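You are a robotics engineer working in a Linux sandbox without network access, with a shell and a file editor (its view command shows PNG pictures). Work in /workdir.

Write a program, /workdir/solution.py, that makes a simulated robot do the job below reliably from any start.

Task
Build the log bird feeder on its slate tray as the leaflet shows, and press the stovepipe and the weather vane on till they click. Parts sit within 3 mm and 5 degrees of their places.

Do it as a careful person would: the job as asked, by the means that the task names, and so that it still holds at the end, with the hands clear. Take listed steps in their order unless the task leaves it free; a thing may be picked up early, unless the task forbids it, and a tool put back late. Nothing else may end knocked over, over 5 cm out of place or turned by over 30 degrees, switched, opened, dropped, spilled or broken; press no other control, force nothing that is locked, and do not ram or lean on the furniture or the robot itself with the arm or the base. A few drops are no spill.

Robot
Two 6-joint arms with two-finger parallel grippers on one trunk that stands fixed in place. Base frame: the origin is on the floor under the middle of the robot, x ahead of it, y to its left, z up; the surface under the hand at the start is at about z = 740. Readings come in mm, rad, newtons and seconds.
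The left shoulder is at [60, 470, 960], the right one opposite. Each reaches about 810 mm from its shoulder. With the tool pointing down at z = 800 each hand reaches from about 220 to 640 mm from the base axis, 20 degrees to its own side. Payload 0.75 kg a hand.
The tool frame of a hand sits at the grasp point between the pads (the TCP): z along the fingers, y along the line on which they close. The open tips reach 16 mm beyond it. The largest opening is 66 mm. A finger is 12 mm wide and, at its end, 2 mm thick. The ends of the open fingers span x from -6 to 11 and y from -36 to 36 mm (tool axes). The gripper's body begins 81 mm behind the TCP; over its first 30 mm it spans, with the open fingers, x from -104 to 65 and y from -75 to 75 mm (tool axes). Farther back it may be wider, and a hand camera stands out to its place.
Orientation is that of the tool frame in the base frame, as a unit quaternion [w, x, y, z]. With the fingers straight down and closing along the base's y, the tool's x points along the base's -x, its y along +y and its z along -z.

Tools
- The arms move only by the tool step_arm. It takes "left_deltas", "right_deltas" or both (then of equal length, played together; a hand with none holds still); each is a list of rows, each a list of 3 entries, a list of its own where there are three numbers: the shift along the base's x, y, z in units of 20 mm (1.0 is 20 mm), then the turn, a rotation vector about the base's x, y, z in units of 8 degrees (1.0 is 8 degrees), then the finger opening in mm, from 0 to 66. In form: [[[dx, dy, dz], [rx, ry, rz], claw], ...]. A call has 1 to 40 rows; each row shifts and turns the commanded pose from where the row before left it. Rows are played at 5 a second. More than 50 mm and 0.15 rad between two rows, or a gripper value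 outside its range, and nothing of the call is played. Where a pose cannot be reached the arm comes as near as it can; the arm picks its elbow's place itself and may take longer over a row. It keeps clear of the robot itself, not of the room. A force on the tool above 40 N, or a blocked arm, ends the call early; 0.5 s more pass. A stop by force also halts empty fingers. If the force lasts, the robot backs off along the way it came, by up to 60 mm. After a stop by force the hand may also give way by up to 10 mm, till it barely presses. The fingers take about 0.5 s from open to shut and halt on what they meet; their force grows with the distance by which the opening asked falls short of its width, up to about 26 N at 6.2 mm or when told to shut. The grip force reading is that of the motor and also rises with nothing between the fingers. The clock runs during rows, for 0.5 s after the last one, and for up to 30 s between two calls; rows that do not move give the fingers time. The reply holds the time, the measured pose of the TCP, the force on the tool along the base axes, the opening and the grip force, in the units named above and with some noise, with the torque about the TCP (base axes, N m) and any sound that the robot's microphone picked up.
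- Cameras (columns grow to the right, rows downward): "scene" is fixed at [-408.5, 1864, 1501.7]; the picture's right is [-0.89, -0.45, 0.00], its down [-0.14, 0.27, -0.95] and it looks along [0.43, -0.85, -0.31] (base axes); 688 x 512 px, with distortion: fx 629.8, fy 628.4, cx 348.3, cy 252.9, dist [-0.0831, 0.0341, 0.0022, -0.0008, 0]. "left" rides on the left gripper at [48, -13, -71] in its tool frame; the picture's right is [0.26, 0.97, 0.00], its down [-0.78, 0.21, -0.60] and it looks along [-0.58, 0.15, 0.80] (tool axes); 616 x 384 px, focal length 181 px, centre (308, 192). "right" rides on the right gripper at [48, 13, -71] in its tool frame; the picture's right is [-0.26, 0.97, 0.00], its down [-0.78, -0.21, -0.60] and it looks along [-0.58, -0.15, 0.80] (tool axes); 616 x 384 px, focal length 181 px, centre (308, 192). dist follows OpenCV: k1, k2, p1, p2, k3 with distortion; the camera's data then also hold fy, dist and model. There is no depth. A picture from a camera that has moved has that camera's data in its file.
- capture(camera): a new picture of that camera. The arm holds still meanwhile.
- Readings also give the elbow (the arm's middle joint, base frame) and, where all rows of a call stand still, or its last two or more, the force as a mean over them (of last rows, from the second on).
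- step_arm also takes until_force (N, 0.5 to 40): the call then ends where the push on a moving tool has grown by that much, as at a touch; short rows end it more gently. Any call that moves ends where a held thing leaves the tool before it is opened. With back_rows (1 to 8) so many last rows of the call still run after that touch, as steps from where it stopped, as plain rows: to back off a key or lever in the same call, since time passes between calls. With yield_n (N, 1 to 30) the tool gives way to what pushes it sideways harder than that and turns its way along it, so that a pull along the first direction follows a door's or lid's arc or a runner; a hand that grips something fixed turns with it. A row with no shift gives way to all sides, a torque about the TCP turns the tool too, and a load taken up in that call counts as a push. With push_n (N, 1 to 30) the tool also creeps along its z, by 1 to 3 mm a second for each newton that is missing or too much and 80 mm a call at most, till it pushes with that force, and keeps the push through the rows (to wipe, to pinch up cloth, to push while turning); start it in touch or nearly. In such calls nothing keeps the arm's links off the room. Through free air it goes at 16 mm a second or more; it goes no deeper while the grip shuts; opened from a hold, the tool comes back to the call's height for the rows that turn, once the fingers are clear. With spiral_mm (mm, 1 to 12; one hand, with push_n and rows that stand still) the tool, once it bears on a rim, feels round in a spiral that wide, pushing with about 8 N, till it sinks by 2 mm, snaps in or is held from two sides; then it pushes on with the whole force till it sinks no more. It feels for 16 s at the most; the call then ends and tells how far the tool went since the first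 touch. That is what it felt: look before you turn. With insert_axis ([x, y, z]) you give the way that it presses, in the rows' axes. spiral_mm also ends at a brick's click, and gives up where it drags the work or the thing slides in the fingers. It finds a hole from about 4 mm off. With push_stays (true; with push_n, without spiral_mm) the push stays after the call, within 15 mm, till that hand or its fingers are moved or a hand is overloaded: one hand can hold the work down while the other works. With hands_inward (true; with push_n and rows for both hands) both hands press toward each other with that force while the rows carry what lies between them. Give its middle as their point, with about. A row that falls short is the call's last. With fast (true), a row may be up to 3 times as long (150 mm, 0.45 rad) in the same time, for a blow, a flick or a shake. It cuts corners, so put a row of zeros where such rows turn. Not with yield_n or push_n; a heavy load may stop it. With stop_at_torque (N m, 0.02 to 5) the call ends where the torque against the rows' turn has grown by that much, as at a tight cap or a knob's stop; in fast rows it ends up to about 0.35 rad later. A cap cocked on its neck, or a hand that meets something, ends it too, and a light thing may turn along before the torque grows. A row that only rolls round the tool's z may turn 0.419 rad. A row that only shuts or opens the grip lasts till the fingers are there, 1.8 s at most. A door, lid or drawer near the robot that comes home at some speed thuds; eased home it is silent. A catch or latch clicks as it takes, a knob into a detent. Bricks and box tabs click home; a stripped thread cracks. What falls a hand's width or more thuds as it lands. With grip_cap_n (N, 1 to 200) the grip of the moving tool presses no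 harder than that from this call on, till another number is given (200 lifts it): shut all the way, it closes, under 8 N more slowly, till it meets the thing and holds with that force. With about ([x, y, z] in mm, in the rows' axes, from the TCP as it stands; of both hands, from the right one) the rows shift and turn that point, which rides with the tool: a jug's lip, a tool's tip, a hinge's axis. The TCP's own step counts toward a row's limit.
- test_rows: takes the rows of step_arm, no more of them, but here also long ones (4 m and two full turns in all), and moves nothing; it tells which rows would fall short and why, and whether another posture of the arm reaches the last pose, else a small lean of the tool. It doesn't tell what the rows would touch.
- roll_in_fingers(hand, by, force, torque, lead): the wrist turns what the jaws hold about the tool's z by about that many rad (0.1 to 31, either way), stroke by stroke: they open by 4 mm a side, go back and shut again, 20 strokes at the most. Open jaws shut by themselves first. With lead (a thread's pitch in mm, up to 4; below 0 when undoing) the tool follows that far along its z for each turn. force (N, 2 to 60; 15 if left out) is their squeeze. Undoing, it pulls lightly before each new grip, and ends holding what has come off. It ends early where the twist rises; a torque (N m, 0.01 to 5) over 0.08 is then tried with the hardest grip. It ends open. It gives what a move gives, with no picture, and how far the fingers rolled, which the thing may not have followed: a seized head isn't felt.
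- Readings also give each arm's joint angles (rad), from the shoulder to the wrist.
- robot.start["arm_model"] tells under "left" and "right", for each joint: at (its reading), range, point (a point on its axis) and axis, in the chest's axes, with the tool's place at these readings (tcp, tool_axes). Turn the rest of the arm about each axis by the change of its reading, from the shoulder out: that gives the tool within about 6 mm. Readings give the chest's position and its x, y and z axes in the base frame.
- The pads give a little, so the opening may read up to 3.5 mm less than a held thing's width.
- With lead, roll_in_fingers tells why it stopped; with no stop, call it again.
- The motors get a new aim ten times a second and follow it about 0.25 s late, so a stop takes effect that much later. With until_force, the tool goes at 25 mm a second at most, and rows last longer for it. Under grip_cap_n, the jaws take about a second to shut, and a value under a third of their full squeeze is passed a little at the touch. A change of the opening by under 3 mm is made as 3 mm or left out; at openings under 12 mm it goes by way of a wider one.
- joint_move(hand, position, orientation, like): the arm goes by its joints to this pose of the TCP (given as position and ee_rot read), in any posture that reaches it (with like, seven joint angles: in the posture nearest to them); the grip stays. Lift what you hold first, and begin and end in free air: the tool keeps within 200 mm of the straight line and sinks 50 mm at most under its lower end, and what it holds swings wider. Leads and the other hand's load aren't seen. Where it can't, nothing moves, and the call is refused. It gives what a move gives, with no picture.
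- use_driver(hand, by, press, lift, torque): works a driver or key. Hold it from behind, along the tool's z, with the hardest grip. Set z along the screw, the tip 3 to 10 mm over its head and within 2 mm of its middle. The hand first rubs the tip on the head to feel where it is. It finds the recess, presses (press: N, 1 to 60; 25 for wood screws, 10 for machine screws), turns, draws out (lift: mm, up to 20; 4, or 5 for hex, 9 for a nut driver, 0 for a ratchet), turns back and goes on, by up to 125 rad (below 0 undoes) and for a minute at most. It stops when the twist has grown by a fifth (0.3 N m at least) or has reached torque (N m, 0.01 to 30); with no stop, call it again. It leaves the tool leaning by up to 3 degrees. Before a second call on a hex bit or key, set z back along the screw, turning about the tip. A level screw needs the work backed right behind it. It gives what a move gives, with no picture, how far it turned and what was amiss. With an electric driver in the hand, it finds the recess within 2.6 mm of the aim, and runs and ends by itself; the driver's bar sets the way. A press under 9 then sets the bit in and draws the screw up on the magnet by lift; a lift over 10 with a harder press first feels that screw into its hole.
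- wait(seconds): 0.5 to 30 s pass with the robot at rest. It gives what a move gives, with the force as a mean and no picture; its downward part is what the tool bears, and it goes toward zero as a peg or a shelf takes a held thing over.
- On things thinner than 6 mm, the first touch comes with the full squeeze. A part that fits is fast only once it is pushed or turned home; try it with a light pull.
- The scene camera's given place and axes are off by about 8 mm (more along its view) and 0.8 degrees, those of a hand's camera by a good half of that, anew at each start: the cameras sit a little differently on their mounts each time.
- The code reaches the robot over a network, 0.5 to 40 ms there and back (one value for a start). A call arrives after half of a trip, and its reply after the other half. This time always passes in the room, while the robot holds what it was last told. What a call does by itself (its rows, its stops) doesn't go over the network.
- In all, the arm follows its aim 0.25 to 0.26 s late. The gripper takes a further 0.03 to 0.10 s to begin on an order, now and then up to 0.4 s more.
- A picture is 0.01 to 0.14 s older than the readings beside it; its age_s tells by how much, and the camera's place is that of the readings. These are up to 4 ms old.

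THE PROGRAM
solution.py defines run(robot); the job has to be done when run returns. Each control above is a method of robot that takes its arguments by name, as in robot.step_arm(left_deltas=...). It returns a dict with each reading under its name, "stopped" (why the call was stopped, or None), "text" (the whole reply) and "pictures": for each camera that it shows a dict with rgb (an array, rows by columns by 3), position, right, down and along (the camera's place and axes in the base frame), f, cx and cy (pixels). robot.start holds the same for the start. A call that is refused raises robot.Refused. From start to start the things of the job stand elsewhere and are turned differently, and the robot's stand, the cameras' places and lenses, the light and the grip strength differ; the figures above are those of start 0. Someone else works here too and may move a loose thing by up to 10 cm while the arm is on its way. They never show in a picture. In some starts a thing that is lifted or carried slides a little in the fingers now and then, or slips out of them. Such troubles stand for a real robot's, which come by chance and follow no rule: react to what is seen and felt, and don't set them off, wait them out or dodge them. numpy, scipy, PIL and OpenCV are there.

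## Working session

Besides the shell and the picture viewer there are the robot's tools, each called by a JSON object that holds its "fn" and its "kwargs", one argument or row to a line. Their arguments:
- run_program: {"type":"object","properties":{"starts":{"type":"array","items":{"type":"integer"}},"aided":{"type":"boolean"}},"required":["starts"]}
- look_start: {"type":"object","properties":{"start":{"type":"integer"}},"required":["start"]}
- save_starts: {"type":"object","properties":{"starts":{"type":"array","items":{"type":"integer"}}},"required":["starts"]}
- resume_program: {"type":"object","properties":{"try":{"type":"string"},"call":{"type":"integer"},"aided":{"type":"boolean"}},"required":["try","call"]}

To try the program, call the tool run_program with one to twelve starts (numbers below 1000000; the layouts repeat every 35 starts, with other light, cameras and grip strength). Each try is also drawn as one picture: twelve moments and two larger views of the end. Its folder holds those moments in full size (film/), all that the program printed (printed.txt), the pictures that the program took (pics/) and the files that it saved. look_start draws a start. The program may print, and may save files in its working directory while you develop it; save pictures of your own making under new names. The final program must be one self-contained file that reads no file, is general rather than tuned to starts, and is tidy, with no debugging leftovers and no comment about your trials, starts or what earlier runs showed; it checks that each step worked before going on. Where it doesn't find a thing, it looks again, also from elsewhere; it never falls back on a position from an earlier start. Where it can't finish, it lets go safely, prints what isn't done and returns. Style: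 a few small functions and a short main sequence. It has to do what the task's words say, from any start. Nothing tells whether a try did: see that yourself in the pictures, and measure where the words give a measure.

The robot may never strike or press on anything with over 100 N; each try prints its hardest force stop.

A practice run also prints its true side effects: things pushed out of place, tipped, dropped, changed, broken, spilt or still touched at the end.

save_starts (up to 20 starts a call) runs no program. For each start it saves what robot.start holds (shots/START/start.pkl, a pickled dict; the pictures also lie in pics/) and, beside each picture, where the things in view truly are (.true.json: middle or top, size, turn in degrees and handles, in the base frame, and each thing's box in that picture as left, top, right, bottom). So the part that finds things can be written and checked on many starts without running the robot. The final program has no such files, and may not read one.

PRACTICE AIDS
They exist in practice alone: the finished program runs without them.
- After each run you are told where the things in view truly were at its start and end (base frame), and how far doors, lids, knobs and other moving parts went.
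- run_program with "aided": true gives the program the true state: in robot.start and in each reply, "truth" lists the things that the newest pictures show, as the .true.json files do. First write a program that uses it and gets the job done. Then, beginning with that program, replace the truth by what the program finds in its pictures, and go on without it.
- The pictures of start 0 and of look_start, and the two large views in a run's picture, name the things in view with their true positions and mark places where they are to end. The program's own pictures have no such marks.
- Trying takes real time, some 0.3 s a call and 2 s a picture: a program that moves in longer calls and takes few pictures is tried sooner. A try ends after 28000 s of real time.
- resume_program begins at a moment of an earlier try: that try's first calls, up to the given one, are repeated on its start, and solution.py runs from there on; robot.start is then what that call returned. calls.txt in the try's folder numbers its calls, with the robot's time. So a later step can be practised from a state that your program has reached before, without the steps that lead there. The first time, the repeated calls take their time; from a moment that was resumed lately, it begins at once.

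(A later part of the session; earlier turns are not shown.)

```bash
cd /workdir/dev; cat src/20_vision.py src/25_search.py
```

```text
# ---------------------------------------------------------------- seeing

class View:
    """One picture of a hand camera, with the camera's pose as far as it is known."""

    def __init__(self, picture, camera, white, hand=()):
        self.rgb = cv2.GaussianBlur(picture['rgb'].astype(np.float32), (0, 0), 0.6)
        self.camera, self.white, self.hand = camera, white, hand
        self.focal, self.centre = picture['f'], np.array([picture['cx'], picture['cy']]) - 0.5

    def pixels(self, points):
        local = moved(inv(self.camera), points)
        return self.centre + self.focal * local[..., :2] / np.maximum(local[..., 2:], 1.0)

    def rays(self, pixels):
        flat = (pixels - self.centre) / self.focal
        return np.concatenate([flat, np.ones_like(flat[..., :1])], axis=-1) @ self.camera[:3, :3].T

    def on_level(self, pixels, height):
        rays, eye = self.rays(pixels), self.camera[:3, 3]
        return eye + rays * (height - eye[2]) / np.minimum(rays[..., 2:], -1e-3)

    def inside(self, pixels, margin=3):
        return np.all((pixels > margin) & (pixels < np.array(self.rgb.shape[1::-1]) - 1 - margin), axis=-1)

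    def colours(self, pixels):
        return cv2.remap(self.rgb, pixels.astype(np.float32), None, cv2.INTER_CUBIC, borderMode=cv2.BORDER_REPLICATE)

    def likeness(self, colours, material):
        """From 0 to 1: how well colours suit a material, judged against the table's colour."""
        red, green, blue = np.moveaxis(np.log((np.maximum(colours, 0) + 4) / (self.white + 4)), -1, 0)
        seen = np.stack([red - green, blue - green, green], axis=-1)
        beyond = np.maximum(PALETTE[material, :, 0] - seen, seen - PALETTE[material, :, 1]).clip(0)
        return np.exp(-0.5 * np.sum((beyond / (0.05, 0.05, 0.2)) ** 2, axis=-1))

    @cached_property
    def layers(self):
        """The likeness of every pixel to every material; -1 where the hand or the picture's rim is."""
        height, width = self.rgb.shape[:2]
        layers = np.stack([self.likeness(self.rgb, material) for material in MATERIAL.values()]).astype(np.float32)
        green, table = self.rgb[..., 1].clip(0, 255), layers[MATERIAL['table']]
        window = 2 * int(25 * self.focal / (self.camera[2, 3] - TABLE)) + 1
        around = np.maximum(cv2.medianBlur(green.astype(np.uint8), window),
                            cv2.blur(green * table, (window, window)) / cv2.blur(table, (window, window)).clip(0.6))
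        layers[MATERIAL['birch']] *= (np.log((green + 4) / (around + 4)) / 0.1 - 0.5).clip(0, 1)
        coarse = np.stack(np.meshgrid(np.arange(2, width, 4), np.arange(2, height, 4)), axis=-1)
        hand = np.isfinite(self.cast(coarse.reshape(-1, 2), [])[0]).reshape(coarse.shape[:2]).astype(np.uint8)
        layers[:, cv2.resize(cv2.dilate(hand, np.ones((3, 3))), (width, height)) > 0] = -1
        layers[:, [0, -1]] = layers[:, :, [0, -1]] = -1
        return layers.reshape(len(layers), -1)

    def cells(self, points):
        """Where points are seen, as indices into the layers."""
        height, width = self.rgb.shape[:2]
        x, y, z = (self.camera[:3, :3].T @ (points - self.camera[:3, 3]).reshape(-1, 3).T).astype(np.float32)
        scale = np.float32(self.focal) / np.maximum(z, 1)
        columns, rows = (x * scale + float(self.centre[0] + 0.5)).clip(0, width - 1), (y * scale + float(self.centre[1] + 0.5)).clip(0, height - 1)
        return (rows.astype(int) * width + columns.astype(int)).reshape(points.shape[:-1])

    def cast(self, pixels, things, hand=True):
        """For each pixel: the depth, material and index of the first of the things (or the hand) on its ray."""
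        rays, eye = self.rays(pixels), self.camera[:3, 3]
        depth, material, which = np.full(len(rays), np.inf), np.zeros(len(rays), int), np.full(len(rays), -1)
        for index, (shape, frame) in enumerate([*things, *((s, self.camera @ f) for s, f in self.hand if hand)]):
            there, stuff = shape.hit((eye - frame[:3, 3]) @ frame[:3, :3], rays @ frame[:3, :3])
            nearer = there < depth
            depth[nearer], material[nearer], which[nearer] = there[nearer], stuff[nearer], index
        return depth, material, which


def outline(view, shape, frame, spacing):
    """Points on the silhouettes of a shape's solids, with their outward normals in the picture and materials."""
    eye = moved(inv(frame), view.camera[:3, 3])
    ends = shape.corners[shape.ends]
    facing = np.einsum('ijk,ik->ij', shape.sides, eye - ends[:, 0]) > 0
    edges = np.flatnonzero(facing[:, 0] != facing[:, 1])
    length = norm(np.diff(view.pixels(moved(frame, ends[edges])), axis=1)[:, 0], axis=1)
    count = np.ceil(length.clip(0.1, 400) / spacing).astype(int)
    share = ((np.arange(count.sum()) - np.repeat(np.cumsum(count) - count, count) + 0.5) / np.repeat(count, count))[:, None]
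    weight = np.repeat(np.minimum(length / count / spacing, 1), count)
    edges = np.repeat(edges, count)
    start, end, owner = ends[edges, 0], ends[edges, 1], shape.owners[edges]
    across = np.cross(start - eye, end - eye)
    across *= -np.sign(np.sum(across * (shape.middles[owner] - eye), axis=1, keepdims=True))
    normals = unit((across @ frame[:3, :3].T @ view.camera[:3, :3])[:, :2])
    return moved(frame, start + share * (end - start)), normals, shape.materials[owner], weight, shape.ends[edges], share


def visible_edges(view, things, others, spacing):
    """The outline points of things at which the picture should show a change of material."""
    parts = [outline(view, shape, frame, spacing) for shape, frame in things]
    owner = np.repeat(np.arange(len(parts)), [len(part[0]) for part in parts])
    points, normals, inner, weight, ends, share = (np.concatenate(column) for column in zip(*parts))
    pixels, distance = view.pixels(points), moved(inv(view.camera), points)[:, 2]
    keep = view.inside(pixels) & (distance > 15)
    points, normals, inner, weight, owner, pixels, distance, ends, share = (
        array[keep] for array in (points, normals, inner, weight, owner, pixels, distance, ends, share))
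    probes = np.concatenate([pixels + normals * step for step in (-1.0, 0.15, 2.0)])
    depth, material, which = (array.reshape(3, -1) for array in view.cast(probes, [*things, *others]))
    outer = material[2]
    keep = (which[0] == owner) & (material[0] == inner) & (depth[1] > distance - 0.8) & (material[1] == outer)
    keep &= (outer != inner) & (outer != MATERIAL['finger'])
    return points[keep], normals[keep], inner[keep], outer[keep], weight[keep], owner[keep], ends[keep], share[keep]


def edge_strengths(view, pixels, normals, inner, outer, reach):
    """Along each normal: where the picture has edges, and how well each suits the two materials."""
    steps = np.arange(-reach - 2.0, reach + 2.1, 0.5)
    line = pixels[:, None] + normals[:, None] * steps[:, None]
    along = normals[:, None, ::-1] * (1, -1)
    colours = (view.colours(line + 0.7 * along) + view.colours(line - 0.7 * along)) / 2
    slope = norm(colours[:, 2:] - colours[:, :-2], axis=2)
    before, here, after = slope[:, 2:-4], slope[:, 3:-3], slope[:, 4:-2]
    peak = (here > before) & (here >= after)
    offsets = steps[4:-4] + np.where(peak, 0.25 * (after - before) / (2 * here - before - after + 1e-6), 0)
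    within, without = colours[:, 1:-7], colours[:, 7:-1]
    suits = view.likeness(within, inner[:, None]) * (0.25 + 0.75 * view.likeness(without, outer[:, None]))
    contrast = (here / (norm(colours[:, 4:-4], axis=2) + 50)) ** 2
    expected = np.where((inner == MATERIAL['black']) & (outer == MATERIAL['table']), 0.3, 0.05)[:, None]
    return offsets, peak * suits * contrast / (contrast + expected ** 2)


def align(view, things, others, pivot, spread, reaches=(8, 4, 2, 2), spacing=3.0):
    """Move things as one body till their outlines lie on the picture's edges.

    The motion is about the frame pivot; spread gives its expected size along and about that frame's axes
    (mm, degrees). Returns the motion and the share of the outline that was found, with all its directions
    counting alike.
    """
    stiffness = np.diag(1 / np.concatenate([spread[:3], np.radians(spread[3:])]) ** 2)
    twist, motion = np.zeros(6), np.eye(4)
    for reach in reaches:
        points, normals, inner, outer, weight, *_ = visible_edges(
            view, [(shape, motion @ frame) for shape, frame in things], others, spacing * (1 + (reach > 4)))
        if len(points) < 8:
            return motion, 0.0
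        pixels, local = view.pixels(points), moved(inv(motion @ pivot), points)
        offsets, strength = edge_strengths(view, pixels, normals, inner, outer, reach)
        rows = np.arange(len(points))
        for width in np.geomspace(reach, max(reach / 5, 0.7), 6):
            seen = moved(inv(view.camera) @ motion @ pivot, local)
            error = offsets - np.sum((view.pixels(moved(motion @ pivot, local)) - pixels) * normals, axis=1)[:, None]
            trust = strength / (1 + (error / width) ** 2) ** 2
            best = trust.argmax(axis=1)
            error, trust = error[rows, best], trust[rows, best] * weight
            pull = np.column_stack([normals, -np.sum(normals * seen[:, :2], axis=1) / seen[:, 2]])
            pull = pull * view.focal / seen[:, 2:] @ view.camera[:3, :3].T @ pivot[:3, :3]
            jacobian = np.hstack([pull, np.cross(local @ turn(twist[3:]).T, pull)])
            weighted = jacobian.T * trust / width ** 2
            twist += np.linalg.solve(weighted @ jacobian + stiffness, weighted @ error - stiffness @ twist)
            motion = pivot @ pose(twist[:3], turn(twist[3:])) @ inv(pivot)
    rarity = weight / (10 * (normals @ normals.T - 0.9).clip(0) @ weight + 3)
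    return motion, np.average((strength[rows, best] > 0.12) & (abs(error) < 1.2), weights=rarity)
# ---------------------------------------------------------------- searching

GRID = np.arange(0, 1000, 2.0), np.arange(-900, 900, 2.0)
SIDEWAYS, UPWARD = (2, 4, 8, 14, 24), (-2, 0, 6, 13, 22)  # five margins of clearance, from tight to wide


class Thing:
    """A shape somewhere in the room."""

    def __init__(self, name, frame):
        self.name, self.shape, self.frame = name, SHAPES[name], frame

    def __iter__(self):
        return iter((self.shape, self.frame))

    @property
    def heart(self):
        return moved(self.frame, self.shape.middles[0])

    def holds(self, points, margin):
        local = moved(inv(self.frame), points)
        return np.all((local > self.shape.low - margin) & (local < self.shape.high + margin), axis=-1)

    def at(self, frame):
        return Thing(self.name, frame)

    @cached_property
    def stamp(self):
        """The thing's window in the grid, and its heights there as widened by each margin."""
        corners = moved(self.frame, self.shape.corners)
        rows, columns = (slice(*np.searchsorted(axis, (c.min() - 28, c.max() + 28))) for axis, c in zip(GRID, corners.T))
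        heights = from_above(self, GRID[0][rows], GRID[1][columns])[0].astype(np.float32)
        discs = (cv2.getStructuringElement(cv2.MORPH_ELLIPSE, (radius + 1,) * 2) for radius in SIDEWAYS)
        return np.s_[:, rows, columns], np.array([cv2.dilate(heights, kernel) for kernel in discs])


def resting(name, way=0):
    """The pose of a part that lies on the table in one of its ways, with its first solid over the origin."""
    shape, rotation = SHAPES[name], RESTS[name][way]
    x, y, _ = rotation @ shape.middles[0]
    return pose((-x, -y, TABLE - (shape.corners @ rotation[2]).min()), rotation)


def way_of(thing):
    """Which of its ways of resting a part is nearest to."""
    return np.argmax([rotation[2] @ thing.frame[2, :3] for rotation in RESTS[thing.name]])


def from_above(thing, xs, ys):
    """The heights and materials of a thing over a grid."""
    eye = np.array([xs.mean() + 0.01, ys.mean() + 0.02, 20000])
    rays = np.stack(np.meshgrid(xs, ys, [TABLE], indexing='ij'), axis=-1).reshape(-1, 3) - eye
    depth, material = thing.shape.hit(moved(inv(thing.frame), eye), rays @ thing.frame[:3, :3])
    return (eye[2] + (TABLE - eye[2]) * depth.clip(0, 1)).reshape(len(xs), -1), material.reshape(len(xs), -1)


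@cache
def pattern(name, way):
    """Points with their materials and weights: on a resting part as seen from above, and on a ring around it."""
    thing = Thing(name, resting(name, way))
    xs, ys = (np.arange(c.min() - 14, c.max() + 14) for c in moved(thing.frame, thing.shape.corners).T[:2])
    height, material = from_above(thing, xs, ys)
    covered = material != MATERIAL['table']
    away, nearest = distance_transform_edt(~covered, return_indices=True)
    height, material = height[tuple(nearest)], material[tuple(nearest)]
    main = np.isin(material, np.flatnonzero(np.bincount(material[covered]) > 0.035 * covered.sum()))
    groups = []
    for mask, count in ((distance_transform_edt(covered) > 2.5, 60), ((away > 7) & (away < 11), 40)):
        i, j = np.random.default_rng(0).permutation(np.argwhere(mask & main))[:count].T
        weights = np.bincount(material[i, j])[material[i, j]] ** -0.5
        groups.append((np.column_stack([xs[i], ys[j], height[i, j]]), material[i, j], weights / weights.sum()))
    return groups


def guesses(view, name, way, others, centre, reach):
    """Likely places of a part in a picture near a centre, as (score, thing), each also turned end for end."""
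    model = Thing(name, resting(name, way))
    span, eye = np.arange(-reach, reach + 1, 7 if name in ('tray', 'roof') else 3.5), view.camera[:3, 3]
    seeds = np.stack(np.meshgrid(centre[0] + span, centre[1] + span, model.heart[2:]), axis=-1).reshape(-1, 3)
    on_table = (seeds[:, 0] > 205) & (seeds[:, 0] < (900 if name == 'leaflet' else 795)) & (abs(seeds[:, 1]) < 700)
    seeds = seeds[on_table & (view.layers[model.shape.materials[0], view.cells(seeds)] > 0.4)]
    seeds = seeds[view.cast(view.pixels(seeds), others)[0] > (seeds - eye) @ view.camera[:3, 2] - 5]
    if len(seeds) < 3:
        return []
    yaws, scores = np.arange(0, 180 if name in REVERSIBLE else 360, 10), []
    (core, stuff, weights), (ring, rim, shares) = pattern(name, way)
    for yaw in yaws:
        inside, around = (view.cells(seeds[:, None] * (1, 1, 0) + points @ spin(Z, yaw).T) for points in (core, ring))
        inside, alike, bare = view.layers[stuff, inside], view.layers[rim, around], view.layers[MATERIAL['table'], around]
        scores.append(inside.clip(0) @ weights / np.maximum((inside >= 0) @ weights, 0.8)
                      - (alike + 0.3 * (1 - bare)) * (alike >= 0) @ shares / np.maximum((alike >= 0) @ shares, 0.3))
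    scores, result = np.array(scores), []

    def best_of(table):
        turned, seed = np.unravel_index(table.argmax(), table.shape)
        result.append((table.max(), Thing(name, pose(seeds[seed] * (1, 1, 0), spin(Z, yaws[turned])) @ model.frame)))
        return yaws[turned], result[-1][1].holds(seeds, 8)
    while scores.max() > 0.3 and len(result) < 12:
        yaw, covered = best_of(scores)
        if name not in REVERSIBLE:
            best_of(scores * covered * (abs((yaws - yaw) % 360 - 180) < 35)[:, None])
        scores[:, covered] = 0
    return result


def agreement(view, thing, others):
    """How well the pixels that a thing should cover suit it, and which share of it is in sight."""
    corners = view.pixels(moved(thing.frame, thing.shape.corners)).clip(-300, 900)
    pixels = corners.min(axis=0) + np.ptp(corners, axis=0) * np.random.default_rng(0).random((900, 2))
    pixels = pixels[view.cast(pixels, [thing], hand=False)[1] != MATERIAL['table']]
    shown = pixels[view.inside(pixels)]
    _, material, which = view.cast(shown, [thing, *others])
    suits = view.layers[material, (shown + 0.5).astype(int) @ (1, view.rgb.shape[1])]
    suits, material = suits[(which == 0) & (suits >= 0)], material[(which == 0) & (suits >= 0)]
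    if len(suits) < 5:
        return 0.0, 0.0
    means = np.bincount(material, suits)[material] / np.bincount(material)[material]
    return np.exp(np.log(0.05 + 0.95 * means).mean()), len(suits) / len(pixels)


def bareness(view, thing, others):
    """How much of the table is seen on the worst side of a thing, unless known things hide it."""
    ring = moved(thing.frame @ inv(resting(thing.name, way_of(thing))), pattern(thing.name, way_of(thing))[1][0])
    ring[:, 2] = TABLE
    bare = view.layers[MATERIAL['table'], view.cells(ring)]
    bare[(bare < 0) | (view.cast(view.pixels(ring), [thing, *others])[2] >= 0)] = 1
    sides = (ring - thing.heart)[:, :2] @ [[1, 1, 0, -1], [0, 1, 1, 1]] > 0
    return min(bare[half].mean() for half in np.hstack([sides, ~sides]).T)


def doubles(thing):
    """A lying part and the poses that are easily taken for its own: slid along itself, or turned about."""
    if thing.name == 'perch':
        return [thing.at(thing.frame @ pose((slide, 0, 0))) for slide in (0, 7, -7, 14, -14)]
    if thing.name == 'vane':
        return [thing.at(thing.frame @ pose(rotation=spin(Y, yaw) @ spin(Z, roll))) for roll in (0, 180) for yaw in (0, 15, -15)]
    middle = pose(moved(thing.frame, (thing.shape.low + thing.shape.high) / 2))
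    yaws = {'pipe': (0, 20, -20, 180, 160, 200), 'roof': (0, 180)}.get(thing.name, (0,))
    return [thing.at(middle @ pose(rotation=spin(Z, yaw)) @ inv(middle) @ thing.frame) for yaw in yaws]


def snap(view, starts, others, spread, reaches, pivot=None):
    """Of several starts, the one that can be moved best onto its outline in a picture, as (share found, thing)."""
    fits = []
    for start in starts:
        motion, found = align(view, [start], others, pose(start.heart) if pivot is None else pivot, spread, reaches)
        fits.append((found - 0.04 * bool(fits), start.at(motion @ start.frame)))
    return max(fits, key=merit)


def fit(view, starts, others, spread=(5, 5, 2, 0.7, 0.7, 6), reaches=(20, 12, 8, 4, 2, 2), pivot=None):
    """A thing snapped to a picture and judged by outline and colours, as (quality, thing)."""
    found, seen = snap(view, starts, others, spread, reaches, pivot)
    return found * agreement(view, seen, others)[0], seen


def find(views, name, others, count=1, centre=None, reach=300):
    """The best fits of a part in pictures, as (quality, thing)."""
    leads = [(score, thing, view) for view in views for way in range(len(RESTS[name]))
             for score, thing in guesses(view, name, way, others, view.camera[:3, 3] if centre is None else centre, reach)]
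    fits, tried = [], []
    for _, thing, view in sorted(leads, key=merit, reverse=True):
        tries = [seer for seer, heart in tried if norm(thing.heart - heart) < 30]
        if len(tried) > 4 * count + 14 or len(tries) > (5 if count < 4 else 2) or tries.count(view) > 1 or any(
                other.holds(thing.heart, 6) for other in others):
            continue
        tried.append((view, thing.heart))
        found, thing = snap(view, doubles(thing), others, (5, 5, 2, 0.5, 0.5, 8), (8, 4, 2, 2))
        witnesses = [view] + sorted(views, key=lambda other: norm(other.camera[:3, 3] - thing.heart))[:4] * (len(views) > 1)
        suits, shares = np.transpose([agreement(other, thing, others) for other in witnesses])
        if name in ('perch', 'pipe', 'vane'):
            found *= min(1, 0.15 + 1.25 * bareness(view, thing, others))
        fits.append((found * np.average(suits, weights=shares ** 2 + 1e-6) * (0.7 + 0.3 * shares[0]), thing))
    result = []
    for quality, thing in sorted(fits, key=merit, reverse=True):
        if quality > 0.2 and not any(other.holds(thing.heart, 6) for other in [*others, *(taken for _, taken in result)]):
            result.append((quality, thing))
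    return result[:count]
```

```bash
cd /workdir/dev; cat src/30_arm.py src/40_setup.py
```

```text
# ---------------------------------------------------------------- the arms

SIGN = {'left': 1, 'right': -1}
UPPER_ARM, FOREARM, HAND, CRANK = 305.84, 300.0, 199.72, 0.19607
FINGER = [(16, -0.8, 9.2, 0.1, 1.6), (-20, -13.5, 16.5, 3.4, 17), (-43, -21, 25.5, 5.3, 29),
          (-53, -23, 29, 6, 30), (-65, -23, 27, 6, 30), (-81, -23, 21, 6, 25)]
TIPS = np.array([4.0, 0, 16])
BODY = [(both(28), both(76), -112, -74), ((-105, -35), both(42), -135, -81), ((40, 66), both(32), -111, -66)]
BALLS = np.array([(0, 45, -80, 55), (0, -45, -80, 55), (0, 30, -20, 43), (0, -30, -20, 43), (-85, 0, -105, 52),
                  (35, 0, -95, 52), (0, 0, -150, 62)])  # around the hand: middle and radius
TRUNK_FRONT, TRUNK_TOP = 160, 820
STIFFNESS = np.array([220, 220, 230, 80, 80, 20])  # N m / rad
LIMITS = np.array([(-1.7, -0.9, 0.55, -2.9, 0.3, -2.9), (1.7, 1.2, 2.6, 2.9, 2.1, 2.9)])


def finger_solids(gap, first, last):
    """Both fingers between two of their sections, each given as z and its ranges in x and y."""
    points = np.vstack([box((x0, x1), (y0, y1), (z,)) for z, x0, x1, y0, y1 in FINGER[first:last + 1]])
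    return [('finger', (points + (0, gap / 2, 0)) * (1, side, 1)) for side in (1, -1)]


@cache
def hand_points(gap):
    """Points on the hand, and for each the margin that it needs."""
    depths, *ranges = np.transpose(FINGER)
    groups = [(lattice(both(25), both(30), (-235, -160), 40), 3)]
    for z, side in product((16, 10, 3, -4, -12, -20, -31, -43, -55, -68), (1, -1)):
        x0, x1, y0, y1 = (np.interp(-z, -depths, column) for column in ranges)
        margin = (z < -10) + (z < -40)
        groups.append((lattice((x0, x1), (y0 + gap / 2, y1 + gap / 2), (z, z), 8 + 7 * margin) * (1, side, 1), margin))
    for x, y, back, front in BODY:
        groups += [(lattice(x, y, (front, front), 15), 2), (lattice(x, y, (back, back), 40), 3)]
    return np.vstack([points for points, _ in groups]), np.concatenate([[margin] * len(points) for points, margin in groups])


class Relief:
    """The heights of things over the table, to keep the hands clear of them."""

    def __init__(self, things):
        self.levels = np.full((len(UPWARD), len(GRID[0]), len(GRID[1])), TABLE, np.float32)
        self.levels[:, GRID[0] < TRUNK_FRONT + 30] = TRUNK_TOP - 10
        for window, heights in (thing.stamp for thing in things):
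            np.maximum(self.levels[window], heights, out=self.levels[window])
        self.levels += np.float32(UPWARD)[:, None, None]

    def dip(self, frames, points, margins):
        """How deep points that ride on each of the frames reach into the relief."""
        frames = frames[..., :3, :].astype(np.float32)
        x, y, z = np.moveaxis(frames[..., :3] @ np.float32(points.T) + frames[..., 3:], -2, 0)
        rows, columns = (((c - float(axis[0] - 1)) / 2).astype(int).clip(0, len(axis) - 1) for axis, c in zip(GRID, (x, y)))
        return (self.levels[np.minimum(margins, len(UPWARD) - 1), rows, columns] - z).max(axis=-1)


def nominal_mount(side):
    k = -SIGN[side]
    axes = [[-0.2562 * k, 0.9666, 0], [-0.776, -0.2055 * k, -0.5964], [-0.5765, -0.153 * k, 0.8027]]
    return pose((48.1, 12.8 * k, -71), Rotation.from_matrix(np.transpose(axes)).as_matrix())


def camera_pose(picture):
    axes = np.transpose([picture['right'], picture['down'], picture['along']])
    return pose(picture['position'], Rotation.from_matrix(axes).as_matrix())


def shoulder(side):
    return np.array([60.0, 470 * SIGN[side], 960])


def forward(side, q):
    upper = turn(Z * q[0]) @ turn(Y * (q[1] + CRANK))
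    fore = turn(Z * q[0]) @ turn(Y * (q[1] + q[2]))
    hand = fore @ turn(Z * q[3]) @ turn(Y * q[4]) @ turn(Z * q[5])
    return pose(shoulder(side) + UPPER_ARM * upper[:, 2] + FOREARM * fore[:, 2] + HAND * hand[:, 2], hand)


def inverse(side, tools):
    """The joint angles for one or many tool poses; the arm is stretched where they are too far."""
    x, y, z = np.moveaxis(tools[..., :3, 3] - HAND * tools[..., :3, 2] - shoulder(side), -1, 0)
    bend = np.arccos(((x * x + y * y + z * z - UPPER_ARM ** 2 - FOREARM ** 2) / (2 * UPPER_ARM * FOREARM)).clip(-1, 1))
    waist = np.arctan2(y, x)
    lift = np.arctan2(np.hypot(x, y), z) - np.arctan2(FOREARM * np.sin(bend), UPPER_ARM + FOREARM * np.cos(bend))
    fore = Rotation.from_euler('ZY', np.stack([waist, lift + bend], axis=-1).reshape(-1, 2)).as_matrix()
    wrist = fore.reshape(*waist.shape, 3, 3).swapaxes(-1, -2) @ tools[..., :3, :3]
    return np.stack([waist, lift - CRANK, bend + CRANK, np.arctan2(wrist[..., 1, 2], wrist[..., 0, 2]),
                     np.arccos(wrist[..., 2, 2].clip(-1, 1)), np.arctan2(wrist[..., 2, 1], -wrist[..., 2, 0])], axis=-1)


def friction(q):
    """How far each joint sags from its command, and the half width of its dead band."""
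    load = 7.2 * np.sin(q[1] + CRANK) + 4.0 * np.sin(q[1] + q[2])
    return np.array([0, 3.2 * load, 5, 0, 1, 0]) / 1000, np.array([3, 10 + 1.5 * load, 5.5, 2.5, 3, 3.5]) / 1000


class Setback(Exception):
    """A step went wrong; the job goes on from what is seen next."""


class Failure(Exception):
    """The job cannot go on."""


class Arm:
    """One arm with its camera. Its poses are true ones: those of the readings plus the joints' offsets."""

    def __init__(self, robot, side):
        self.robot, self.side = robot, side
        self.offsets, self.mount, self.opening, self.white = np.zeros(6), nominal_mount(side), 66.0, None
        self.clicked = False
        self.note(robot.start)
        self.aim, self.slack, self.astray, self.parked, self.load = self.read, np.zeros(6), True, False, None

    def listen(self, reply):
        self.clicked |= any(sound in str(reply.get('heard')) for sound in ('snap', 'click'))
        return reply

    def note(self, reply):
        self.reply, self.gap = self.listen(reply), reply[self.side + '_finger_gap']
        rotation = Rotation.from_quat(np.roll(reply[self.side + '_ee_rot'], -1)).as_matrix()
        self.read = inverse(self.side, pose(reply[self.side + '_position'], rotation))

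    @property
    def tool(self):
        return forward(self.side, self.read + self.offsets)

    def joints(self, tools):
        """The readings at which the tool truly has these poses."""
        return inverse(self.side, tools) - self.offsets

    @property
    def held(self):
        return self.load.at(self.tool @ self.load.frame)

    def bringing(self, frames):
        """The tool poses that bring the load to these frames."""
        return frames @ inv(self.load.frame)

    def strain(self, tools):
        """0 where the joints are far from their limits and the hand from the trunk, 1 at a limit, infinite beyond."""
        q = self.joints(tools)
        x, _, z = np.moveaxis(tools[..., :3, :3] @ BALLS[:, :3].T + tools[..., :3, 3:], -2, 0)
        clear = np.hypot((x - TRUNK_FRONT).clip(0), (z - TRUNK_TOP).clip(0)) - BALLS[:, 3]
        wrist = norm(tools[..., :2, 3] - HAND * tools[..., :2, 2], axis=-1)
        room = np.min([np.minimum(q - LIMITS[0], LIMITS[1] - q).min(axis=-1) / 0.3, clear.min(axis=-1) / 20, wrist / 30 - 5], axis=0)
        return np.where(room < 0, np.inf, (1 - room).clip(0) ** 2)

    def viewpoint(self, target, distance, roll=0, lean=0, swerve=0):
        """A tool pose from which the camera sees a point, leaning outward no more than the reach needs."""
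        bearing = np.degrees(np.arctan2(*(target - shoulder(self.side))[1::-1])) + swerve
        for lean in range(lean, 65, 4):
            rotation = spin(Z, bearing) @ spin(Y, -lean) @ DOWNWARD @ spin(Z, roll)
            tool = pose(target - rotation @ (self.mount[:3, 3] + distance * np.array([-0.2, 0, 0.98])), rotation)
            if self.strain(tool) < 1:
                return tool
        return None

    def play(self, aims, opening=None, rests=1, **options):
        """Send joint aims as rows."""
        self.opening = self.opening if opening is None else opening
        aims = [self.aim, *aims]
        aims += aims[-1:] * rests
        rows = []
        for start, end in zip(aims, aims[1:]):
            first, last = forward(self.side, start), forward(self.side, end)
            count = int(max(norm(last[:3, 3] - first[:3, 3]) / 40, norm(turn_vector(last[:3, :3] @ first[:3, :3].T)) / 0.13)) + 1
            poses = [forward(self.side, q) for q in np.linspace(start, end, count + 1)]
            rows += [[((b[:3, 3] - a[:3, 3]) / 20).tolist(), (np.degrees(turn_vector(b[:3, :3] @ a[:3, :3].T)) / 8).tolist(),
                      float(self.opening)] for a, b in zip(poses, poses[1:])]
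        for first in range(0, len(rows), 40):
            self.note(self.robot.step_arm(**{self.side + '_deltas': rows[first:first + 40]}, **options))
            if self.reply['stopped'] or any('out of reach' in key for key in self.reply):
                self.aim, self.astray = self.read - friction(self.read)[0], True
                raise Setback(self.reply['stopped'] or 'a pose was out of reach')
        self.aim = aims[-1]

    def follow(self, path, **options):
        """Take the joints along a path of readings, leading each by its sag and its dead band."""
        aims, last = [], self.read.copy()
        for q in path:
            moving = abs(q - last) > 0.0015
            self.slack[moving], last[moving] = np.sign(q - last)[moving], q[moving]
            sag, band = friction(q)
            aims.append(q - sag + self.slack * band)
        self.play(aims, **options)

    def resync(self):
        """Make the robot's commanded pose known again; for use in free air."""
        self.aim, self.astray = self.read - friction(self.read)[0], False
        tool = forward(self.side, self.aim)
        self.note(self.robot.joint_move(hand=self.side, position=tool[:3, 3].tolist(),
                                        orientation=np.roll(Rotation.from_matrix(tool[:3, :3]).as_quat(), 1).tolist()))

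    def swing(self, goal, relief, **options):
        """Move nearly straight in joint space, rising as far as it takes to pass over everything."""
        if self.astray:
            self.resync()
        start, end, self.parked = self.read, self.joints(goal), False
        count = int(max(norm(goal[:3, 3] - self.tool[:3, 3]) / 25, abs(end - start).max() / 0.12)) + 2
        tools = np.array([forward(self.side, q + self.offsets) for q in np.linspace(start, end, count)])
        points, margins = hand_points(round(self.gap))
        lift = relief.dip(tools, points, margins + 3)
        if self.load:
            lift = np.maximum(lift, relief.dip(tools @ self.load.frame, self.load.shape.filling, 4))
        lift = maximum_filter1d(lift.clip(0), 3)
        tools[:, 2, 3] += np.minimum(np.maximum.accumulate(lift), np.maximum.accumulate(lift[::-1])[::-1])
        wrist = tools[:, :3, 3] - HAND * tools[:, :3, 2] - shoulder(self.side)
        excess = 1 - np.sqrt(597 ** 2 - wrist[:, 2:] ** 2) / norm(wrist[:, :2], axis=1, keepdims=True)
        tools[:, :2, 3] -= wrist[:, :2] * excess.clip(0)
        self.glide(*tools, goal, step=30, rests=2, **options)

    def glide(self, *goals, step=12, **options):
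        """Move the tool in straight lines, by about step millimetres a row."""
        poses = [self.tool]
        for goal in goals:
            poses += list(between(poses[-1], goal, step))
        self.follow(self.joints(np.array(poses[1:])), **options)

    def settle(self, goal, tolerance=(1.2, 1.2, 2.0)):
        """Work off what the joints' friction has left of the way to a pose."""
        lead = np.zeros(3)
        for _ in range(3):
            error = goal[:3, 3] - self.tool[:3, 3]
            dbg('      settle', error)
            if np.all(abs(error) < tolerance):
                break
            lead += 0.5 * error
            self.follow([self.joints(shifted(goal, lead))])

    def push(self, tool, force):
        """Bear down with the fingertips at a pose, leading each joint by the twist that its share of the force takes."""
        q = self.joints(tool)
        heights = [moved(forward(self.side, q + step), TIPS)[2] for step in np.vstack([np.zeros(6), np.eye(6) / 1000])]
        torques, (sag, band) = force * (heights[0] - np.array(heights[1:])), friction(q)
        self.slack = np.tanh(torques / STIFFNESS / band * 4)
        self.play([q - sag + self.slack * band + torques / STIFFNESS], rests=3)

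    def grip(self, opening, **options):
        self.play([], opening, rests=4, **options)

    def look(self):
        picture = self.listen(self.robot.capture(camera=self.side))['pictures'][self.side]
        self.read = inverse(self.side, camera_pose(picture) @ inv(nominal_mount(self.side)))
        fingers = Shape(finger_solids(self.gap, 0, 1) + finger_solids(self.gap, 1, 5))
        return View(picture, self.tool @ self.mount, self.white, [(fingers, inv(self.mount))])

    def park(self, relief):
        if not self.parked:
            self.swing(pose((300, 440 * SIGN[self.side], 1020), DOWNWARD), relief)
            self.parked = True

    def find_mount(self, picture):
        """Find where the camera sits on the hand from the outline of the fingertips."""
        tips, roots = ([(Shape(finger_solids(self.gap, *span)), np.eye(4))] for span in ((0, 1), (1, 5)))
        best = 0.0
        for along in (0, -10, 10, 20):
            camera = nominal_mount(self.side) @ pose((0, 0, along))
            motion, found = align(View(picture, camera, self.white), tips, roots, camera,
                                  (5, 5, 10, 0.15, 0.15, 0.3), (30, 16, 8, 4, 2), spacing=2)
            if found > best:
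                best, self.mount = found, inv(motion) @ camera
        return best > 0.6
# ---------------------------------------------------------------- getting to know the arms

def table_colour(picture):
    """The colour that the table has in this camera's pictures."""
    view = View(picture, camera_pose(picture), None)
    pixels = np.stack(np.meshgrid(np.arange(0, 616, 3), np.arange(0, 135, 3)), axis=-1)
    x, y, _ = np.moveaxis(view.on_level(pixels, TABLE), -1, 0)
    colours = view.colours(pixels)[(x > 290) & (x < 600) & (abs(y) < 450)]
    warmth = np.log(colours[:, 0] + 4) - np.log(colours[:, 2] + 4)
    return np.median(colours[(abs(warmth - 0.28) < 0.2) & (colours[:, 1] > np.percentile(colours[:, 1], 40))], axis=0)


def spot_tray(view, expected):
    """The tray's frame in the picture of a camera whose pose is only roughly known, or None."""
    def starts():
        yield from expected
        for share, (_, tray) in product((0, 0.1, -0.1), guesses(view, 'tray', 0, [], view.camera[:3, 3], 450)[:4]):
            yield shifted(tray.frame, share * (view.camera - tray.frame)[:3, 3])
    best, result = 0.6, None
    for frame in starts():
        for reaches in ((20, 12, 8), (8, 4, 2, 2)):
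            motion, found = align(view, [(SHAPES['tray'], frame)], [], frame, (10, 10, 25, 3, 3, 5), reaches)
            frame = motion @ frame
        if found > best:
            best, result = found, frame
        if best > 0.72:
            break
    return result


def fit_arms(sightings, mounts, tray):
    """Set the joints' offsets and the cameras' turn so that all sightings of the tray agree; gives its frame."""
    tips = pose(TIPS)

    def apply(x):
        for (arm, mount), angles in zip(mounts.items(), np.radians(x[3:]).reshape(-1, 9)):
            arm.offsets, arm.mount = angles[:6], tips @ pose(rotation=turn(angles[6:])) @ inv(tips) @ mount
        return pose((x[0], x[1], resting('tray')[2, 3]), spin(Z, x[2]))

    def errors(x):
        frame = apply(x)
        return np.concatenate([x[3:] / np.tile([2] * 6 + [0.45] * 3, len(mounts))] + [
            misfit(forward(arm.side, read + arm.offsets) @ arm.mount @ seen, frame) / (1, 1, 1.5, 0.4, 0.4, 0.3)
            for arm, read, seen in sightings])
    start = np.concatenate([tray[:2, 3], [heading(tray)], np.zeros(9 * len(mounts))])
    x = least_squares(errors, least_squares(errors, start).x, loss='soft_l1', f_scale=2).x
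    return apply(x)


def calibrate(arms):
    """Show the tray to both hands from several sides; gives its frame."""
    sightings, mounts, tray = [], {arm: arm.mount for arm in arms}, None
    arms[1].park(Relief([]))
    for arm in arms:
        rough = [(np.array([460, y * SIGN[arm.side], TABLE]), 360, roll) for roll in (0, 70) for y in (30, 200, -140)]
        close = [(270, 0, 0, 0), (250, 100, 25, -25), (290, -100, 0, 0), (250, -50, 35, 25), (300, 150, 10, 0), (240, 45, 0, 20)]
        while close:
            known = any(other is arm for other, _, _ in sightings)
            if not known and not rough:
                raise Failure('the tray was not found')
            goal = arm.viewpoint(tray[:3, 3], *close.pop(0)) if known else arm.viewpoint(*rough.pop(0))
            if goal is not None:
                arm.swing(goal, Relief([]))
                view = arm.look()
                seen = spot_tray(view, [] if tray is None else [tray])
                if seen is not None:
                    sightings.append((arm, arm.read, inv(view.camera) @ seen))
                    tray = fit_arms(sightings, mounts, seen if tray is None else tray)
        arm.park(Relief([]))
    dbg('calibrated', len(sightings), tray[:3, 3], heading(tray), [np.degrees(arm.offsets) for arm in arms])
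    return tray
```

```bash
cd /workdir/dev; cat src/45_site.py src/50_plan.py
```

```text
# ---------------------------------------------------------------- keeping track of the table

class Site:
    """What is known of the table: the tray with what is built on it, and the things that lie around."""

    def __init__(self, arms, tray):
        self.arms, self.built, self.loose = arms, [Thing('tray', tray)], []
        self.lost, self.doubted, self.setbacks = [], [], 0

    @property
    def tray(self):
        return self.built[0]

    def besides(self, *things):
        return [thing for thing in self.built + self.loose if thing not in things]

    def feeder(self, tray):
        """The tray and what is built on it, as they stand when the tray has this frame."""
        return [thing.at(tray @ inv(self.tray.frame) @ thing.frame) for thing in self.built]

    def sight(self, view, tray, point, others, otherwise=None):
        """The tray's frame as a camera sees it around a point on it, if it does; the map follows it."""
        motion, found = align(view, self.feeder(tray), [*self.loose, *others], tray @ pose(point),
                              (3, 3, 3, 0.5, 0.5, 0.7), (12, 8, 4, 2, 2))
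        dbg('    sight %.2f' % found, diff(motion @ tray @ pose(point), tray @ pose(point)))
        show('sight %.2f' % found, view, self.feeder(motion @ tray), [*self.loose, *others])
        if found < 0.35:
            return otherwise
        tray = motion @ tray
        level = pose((*tray[:2, 3], self.tray.frame[2, 3]), spin(Z, heading(tray)))
        if abs(misfit(level, self.tray.frame)).max() > 1.5:
            self.built = self.feeder(level)
        return tray

    def missing(self):
        return KIT - Counter(thing.name for thing in self.built + self.loose)

    def go(self, arm, goal, **options):
        """Swing one arm to a pose, with the other one out of its way."""
        relief = Relief(self.besides())
        for other in self.arms:
            if other is not arm:
                other.park(relief)
        arm.swing(goal, relief, **options)

    def lose(self, thing):
        dbg('    lost', thing.name, thing.heart)
        self.loose = [other for other in self.loose if other is not thing]
        self.lost.append(thing)
        self.doubted.append(thing.heart)

    def refresh(self, view, *skipped):
        """Follow up the loose things that a picture should show and does not."""
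        for thing in [thing for thing in self.loose if thing not in skipped and thing.name != 'leaflet']:
            if norm(thing.heart - view.camera[:3, 3]) < 330:
                suits, share = agreement(view, thing, self.besides(thing))
                if share > 0.7 and suits < 0.3:
                    dbg('    refresh', thing.name, thing.heart, suits, share)
                    self.refind(view, thing)

    def refind(self, view, thing):
        """Look for a loose thing around its last place; gives it as found, or None."""
        for quality, seen in find([view], thing.name, self.besides(thing), centre=thing.heart, reach=130):
            dbg('    refound', thing.name, seen.heart, quality)
            if quality > 0.5:
                self.loose[self.loose.index(thing)] = seen
                return seen
        return self.lose(thing)

    def look_at(self, arm, point, stances):
        """A picture of a point from the first stance that the hand can take, or None."""
        relief, (points, margins) = Relief(self.besides()), hand_points(66)
        for goal in (arm.viewpoint(point, *stance) for stance in stances):
            if goal is not None and relief.dip(goal, points, margins + 2) < 0:
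                self.go(arm, goal, opening=66)
                return arm.look()
        return None

    def views(self, targets, distance):
        """Pictures of points on the table, each given with a roll of the hand and taken by the nearer arm."""
        views = [self.look_at(arm, np.array([x, y, TABLE]), [(distance, roll * SIGN[arm.side])])
                 for arm in sorted(self.arms, key=lambda arm: arm.parked) for (x, y), roll in targets if y * SIGN[arm.side] >= 0]
        return [view for view in views if view is not None]

    def rounds(self):
        """Sets of pictures, each with the quality that a find must have: first where things were lost, then everywhere."""
        for thing, (distance, roll) in product(self.lost, ((250, 0), (330, 80))):
            yield self.views([(thing.heart[:2], roll)], distance), 0.5
        middle = self.tray.frame[1, 3]
        spots = [(300, 370, 0), (310, 130, 0), (480, 400, -40), (650, 390, 0), (620, 150, 0), (510, 250, 60)]
        for distance, twist, needed in ((270, 0, 0.47), (310, 70, 0.42), (230, -70, 0.3)):
            targets = [((x, middle + sign * y), roll + twist) for sign in (1, -1) for x, y, roll in spots]
            yield self.views(targets + [((310, middle), twist - 40), ((650, middle), twist + 40)], distance), needed

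    def search(self, names):
        """Look round till all things of these kinds are known, or all views are tried."""
        rounds = self.rounds()
        while any(name in names for name in self.missing()):
            views, needed = next(rounds, (None, None))
            if views is None:
                break
            for view in views:
                self.refresh(view)
            for name, count in self.missing().items():
                fits = [(quality * 0.8 ** sum(norm(seen.heart - point) < 25 for point in self.doubted), seen)
                        for quality, seen in find(views, name, self.besides(), count + 1)]
                dbg('   search', name, len(views), [(round(quality, 2), seen.heart[:2].round().tolist()) for quality, seen in fits])
                self.loose += [seen for quality, seen in sorted(fits, key=merit, reverse=True)[:count] if quality > needed]
        self.lost = []
# ---------------------------------------------------------------- choosing grasps and routes

WIDTH = {'perch': 12, 'long log': 23.6, 'short log': 23.6, 'red gable': 11.8, 'green gable': 11.8, 'roof': 24, 'pipe': 18,
         'vane': 16}
PITCHES = 0, 12, -12, 22, -22, 30, -30, 37, -37, 43, -43, 49, -49
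HOVER, HANDOVER = 22, 4.0


def opening_for(name):
    return round(WIDTH[name] + 12)


def pinch(point, yaw, roll, pitch, beyond):
    """The tool pose that pinches a point of a part, with the fingertips somewhat beyond it."""
    rotation = spin(Z, yaw) @ spin(X, roll) @ spin(Y, pitch) @ DOWNWARD
    return pose(point - rotation @ (TIPS - beyond * Z), rotation)


def roomy(points):
    """Whether points in the tool's frame keep their distance from the camera and the gripper's body."""
    return norm(points - (48, 0, -71), axis=1).min() > 38 and points[:, 2].min() > -66


@cache
def grasps(name):
    """The tool poses in a part's frame that hold it, and how much each is to be avoided."""
    if name == 'pipe':
        options = [(pinch((0, 0, 11), yaw, 0, pitch, 6), (abs(pitch) - 50) / 20)
                   for yaw, pitch in product((0, 180), (52, -52, 60, -60, 70, -70))]
    elif name == 'vane':
        options = [(pinch((0, 0, 10.5), yaw + skew, 0, pitch, 5), abs(skew) / 40 + (pitch / 45) ** 2)
                   for yaw, skew in product((0, 90, 180, 270), (0, 16, -16))
                   for pitch in ((52, -52, 60, -60) if yaw % 180 else PITCHES)]
    else:
        height, beyond = {'perch': (-2, 2), 'roof': (-10, 3)}.get(name, (42, 10) if 'gable' in name else (-3, 4))
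        spans, skews, rolls = (0, 10, -10), (0,), (0, 10, -10)
        if name in ('long log', 'short log', 'perch'):
            spans, skews, rolls = spans + (20, -20, 50, -50), (0, 15, -15, 28, -28), (0, 12, -12, 24, -24, 36, -36)
        elif name != 'roof':
            skews = 0, 15, -15
        options = [(pinch((s, 0, height + abs(roll) / 10), yaw + skew, roll, pitch, beyond),
                    abs(s) / 12 + abs(skew) / 5 + abs(roll) / 6 + (pitch / 45) ** 2)
                   for s, yaw, skew, roll, pitch in product(spans, (0, 180), skews, rolls, PITCHES)]
    options = [(tool, cost) for tool, cost in options if roomy(moved(inv(tool), SHAPES[name].filling))]
    return tuple(np.array(column) for column in zip(*sorted(options, key=lambda option: option[1])))


def pressings(name):
    """The tool poses in a part's frame in which the fingertips bear on it from above, on either side of its axis."""
    height, yaws = (40, range(0, 360, 20)) if name == 'pipe' else (17.7, (0, 180))
    return np.array([pinch((0, 0, height), yaw, 0, pitch, 0) @ pose((4 * np.sign(pitch), 0, 0))
                     for pitch, yaw in product(PITCHES, yaws)])


def likenesses(name, place):
    """The poses in which a part looks the same as in its place."""
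    yaws = range(0, 360, 15) if name == 'pipe' else (0, 180) if name in REVERSIBLE else (0,)
    rolls = (0, 12, -12, 24, -24, 36, -36) if name == 'perch' else (0,)
    return np.array([place @ pose(rotation=spin(Z, yaw) @ spin(X, roll)) for yaw, roll in product(yaws, rolls)])


def standoff(tools):
    """Where the hand stops for a last look before it takes a part."""
    return raised(tools @ pose((0, 0, -45)), 15)


def effort(arm, relief, name, tools, approaches, allowed=2.0):
    """How awkward it is to bring the hand to each pose from its approach; infinite where it cannot be done."""
    cost = 3 * np.maximum(arm.strain(tools), arm.strain(approaches))
    possible, (points, margins) = np.isfinite(cost), hand_points(opening_for(name))
    tight, wide = (relief.dip(tools[possible], points, margins + more).clip(0) for more in (0, 1))
    tight = np.maximum(tight, relief.dip(approaches[possible], points, margins))
    cost[possible] += np.where(tight > allowed, np.inf, 0.15 * tight + 0.05 * wide.clip(0, 25))
    return cost


class Route:
    """The ways of getting a kind of part into its place, at once or by way of free spots on the table."""

    def __init__(self, site, name, place, slide, gone):
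        self.site, self.name, self.slide, self.relief = site, name, slide, Relief(site.besides(*gone))
        self.places = likenesses(name, place)
        self.allowed = 16 if 'log' in name and slide > 40 else 2
        self.grasps, self.costs = grasps(name)

    def placing(self, arm, held):
        """The effort of placing, for each likeness of the place and each of these grasps."""
        tools = self.site.tray.frame @ self.places[:, None] @ held
        return effort(arm, self.relief, self.name, tools, raised(tools, self.slide + HOVER), self.allowed)

    def taking(self, arm, relief, frames, held):
        tools = frames[..., None, :, :] @ held
        return effort(arm, relief, self.name, tools, standoff(tools))

    @cached_property
    def finish(self):
        """For each arm and grasp, the cost of placing with it; crooked grasps will not do."""
        result, square = {}, self.costs < 4
        for arm in self.site.arms:
            result[arm] = np.full(len(self.costs), np.inf)
            result[arm][square] = self.placing(arm, self.grasps[square]).min(axis=0) + self.costs[square]
        return result

    @cached_property
    def spots(self):
        """Free places on the table where the part could be set down."""
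        random, middle = np.random.default_rng([len(self.site.built), self.site.setbacks]), self.site.tray.frame[1, 3]
        rests = [resting(self.name, way) for way in range(3 if self.name == 'vane' else 1)]
        spots = np.array([pose((x, middle + y, 0), spin(Z, yaw)) @ rests[int(way)] for x, y, yaw, way in
                          random.uniform((270, -400, 0, 0), (650, 400, 360, len(rests)), (2500, 4))])
        footprints = spots[:, :2, :3] @ SHAPES[self.name].filling.T + spots[:, :2, 3:]
        flattened = spots * [[1], [1], [0], [1]] + pose((0, 0, TABLE + UPWARD[-1] + 1), np.zeros((3, 3))) * [[1], [1], [1], [0]]
        free = (self.relief.dip(flattened, SHAPES[self.name].filling, 4) < 0) & (footprints[:, 0].min(axis=1) > 250)
        return spots[free][:400]

    @cached_property
    def onward(self):
        """For each spot, the cost of getting the part from there into its place."""
        tables, cost = {}, np.full(len(self.spots), np.inf)
        for arm, finish in self.finish.items():
            chosen = np.union1d(np.argsort(finish + self.costs)[:24], np.arange(min(24, len(finish))))
            tables[arm] = chosen, self.taking(arm, self.relief, self.spots, self.grasps[chosen])
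        for _ in range(3):
            for arm, (chosen, table) in tables.items():
                rest = np.minimum(self.finish[arm][chosen], (table + cost[:, None]).min(axis=0) + HANDOVER)
                cost = np.minimum(cost, (table + self.costs[chosen] + rest).min(axis=1))
        return cost

    def staging(self, arm, held):
        """The cost of going on by way of each spot, for each of these grasps."""
        return self.taking(arm, self.relief, self.spots, held) + self.onward.clip(0, 100)[:, None] + HANDOVER

    def start(self, parts, direct=True, ignored=()):
        """The best first move with one of the parts, as (part, arm, grasp), or None."""
        picks = {}
        for part in parts:
            relief = Relief(self.site.besides(part, *ignored))
            picks.update({(part, arm): self.taking(arm, relief, part.frame, self.grasps) + self.costs for arm in self.site.arms})
        totals = {key: costs + (self.finish[key[1]] if direct else np.inf) for key, costs in picks.items()}
        if min(total.min() for total in totals.values()) > HANDOVER + 3:
            for key in sorted(picks, key=lambda key: picks[key].min())[:4]:
                chosen = np.argsort(picks[key])[:24]
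                staged = picks[key][chosen] + self.staging(key[1], self.grasps[chosen]).min(axis=0)
                totals[key][chosen] = np.minimum(totals[key][chosen], staged)
        best = min(totals, key=lambda key: totals[key].min())
        dbg('  start', self.name, best[0].heart, best[1].side, 'cost %.1f' % totals[best].min(), 'grasp %.1f' % self.costs[totals[best].argmin()], 'direct' if np.isclose(totals[best].min(), (picks[best] + self.finish[best[1]])[totals[best].argmin()]) else 'staged')
        return (*best, self.grasps[totals[best].argmin()]) if totals[best].min() < 100 else None

    def place(self, arm):
        """The pose on the tray in which the held part can go into its place, or None."""
        costs = self.placing(arm, inv(arm.load.frame)[None])[:, 0]
        return self.places[costs.argmin()] if np.isfinite(costs.min()) else None

    def spot(self, arm, apart):
        """The best spot to set the held part down on, perhaps well apart from the other things, or None."""
        costs = self.staging(arm, inv(arm.load.frame)[None])[:, 0]
        if apart:
            hearts = np.array([thing.heart for thing in self.site.besides()])
            costs += 0.2 * (160 - norm(self.spots[:, None, :2, 3] - hearts[:, :2], axis=2).min(axis=1)).clip(0)
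        return self.spots[costs.argmin()] if np.isfinite(costs.min()) else None


def route_for(site, name, *gone):
    """The route of the next part of a kind."""
    places = [step for step in leaflet_steps() if step[0] == name]
    return Route(site, *places[sum(thing.name == name for thing in site.built)], gone)


def first_move(site, name):
    """How to take a part of a kind, or else a thing that lies in its way, as (part, arm, grasp)."""
    strays = [thing for thing in site.loose if site.tray.holds(thing.heart, 0)]
    for stray in strays:
        if move := route_for(site, stray.name, stray).start([stray], direct=stray.name == name):
            return move
    route, parts = route_for(site, name), [thing for thing in site.loose if thing.name == name]
    if move := route.start(parts):
        return move
    others = [thing for thing in site.loose if thing.name not in (name, 'leaflet')]
    if move := route.start(parts, ignored=others):
        tool = move[0].frame @ move[2]
        tools, (points, margins) = np.array([tool, standoff(tool)]), hand_points(opening_for(name))
        for other in sorted(others, key=lambda other: -Relief([other]).dip(tools, points, margins).max())[:3]:
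            if move := route_for(site, other.name).start([other], direct=False):
                return move
    site.lose(parts[0])
    raise Setback(f'no {name} can be reached')
```

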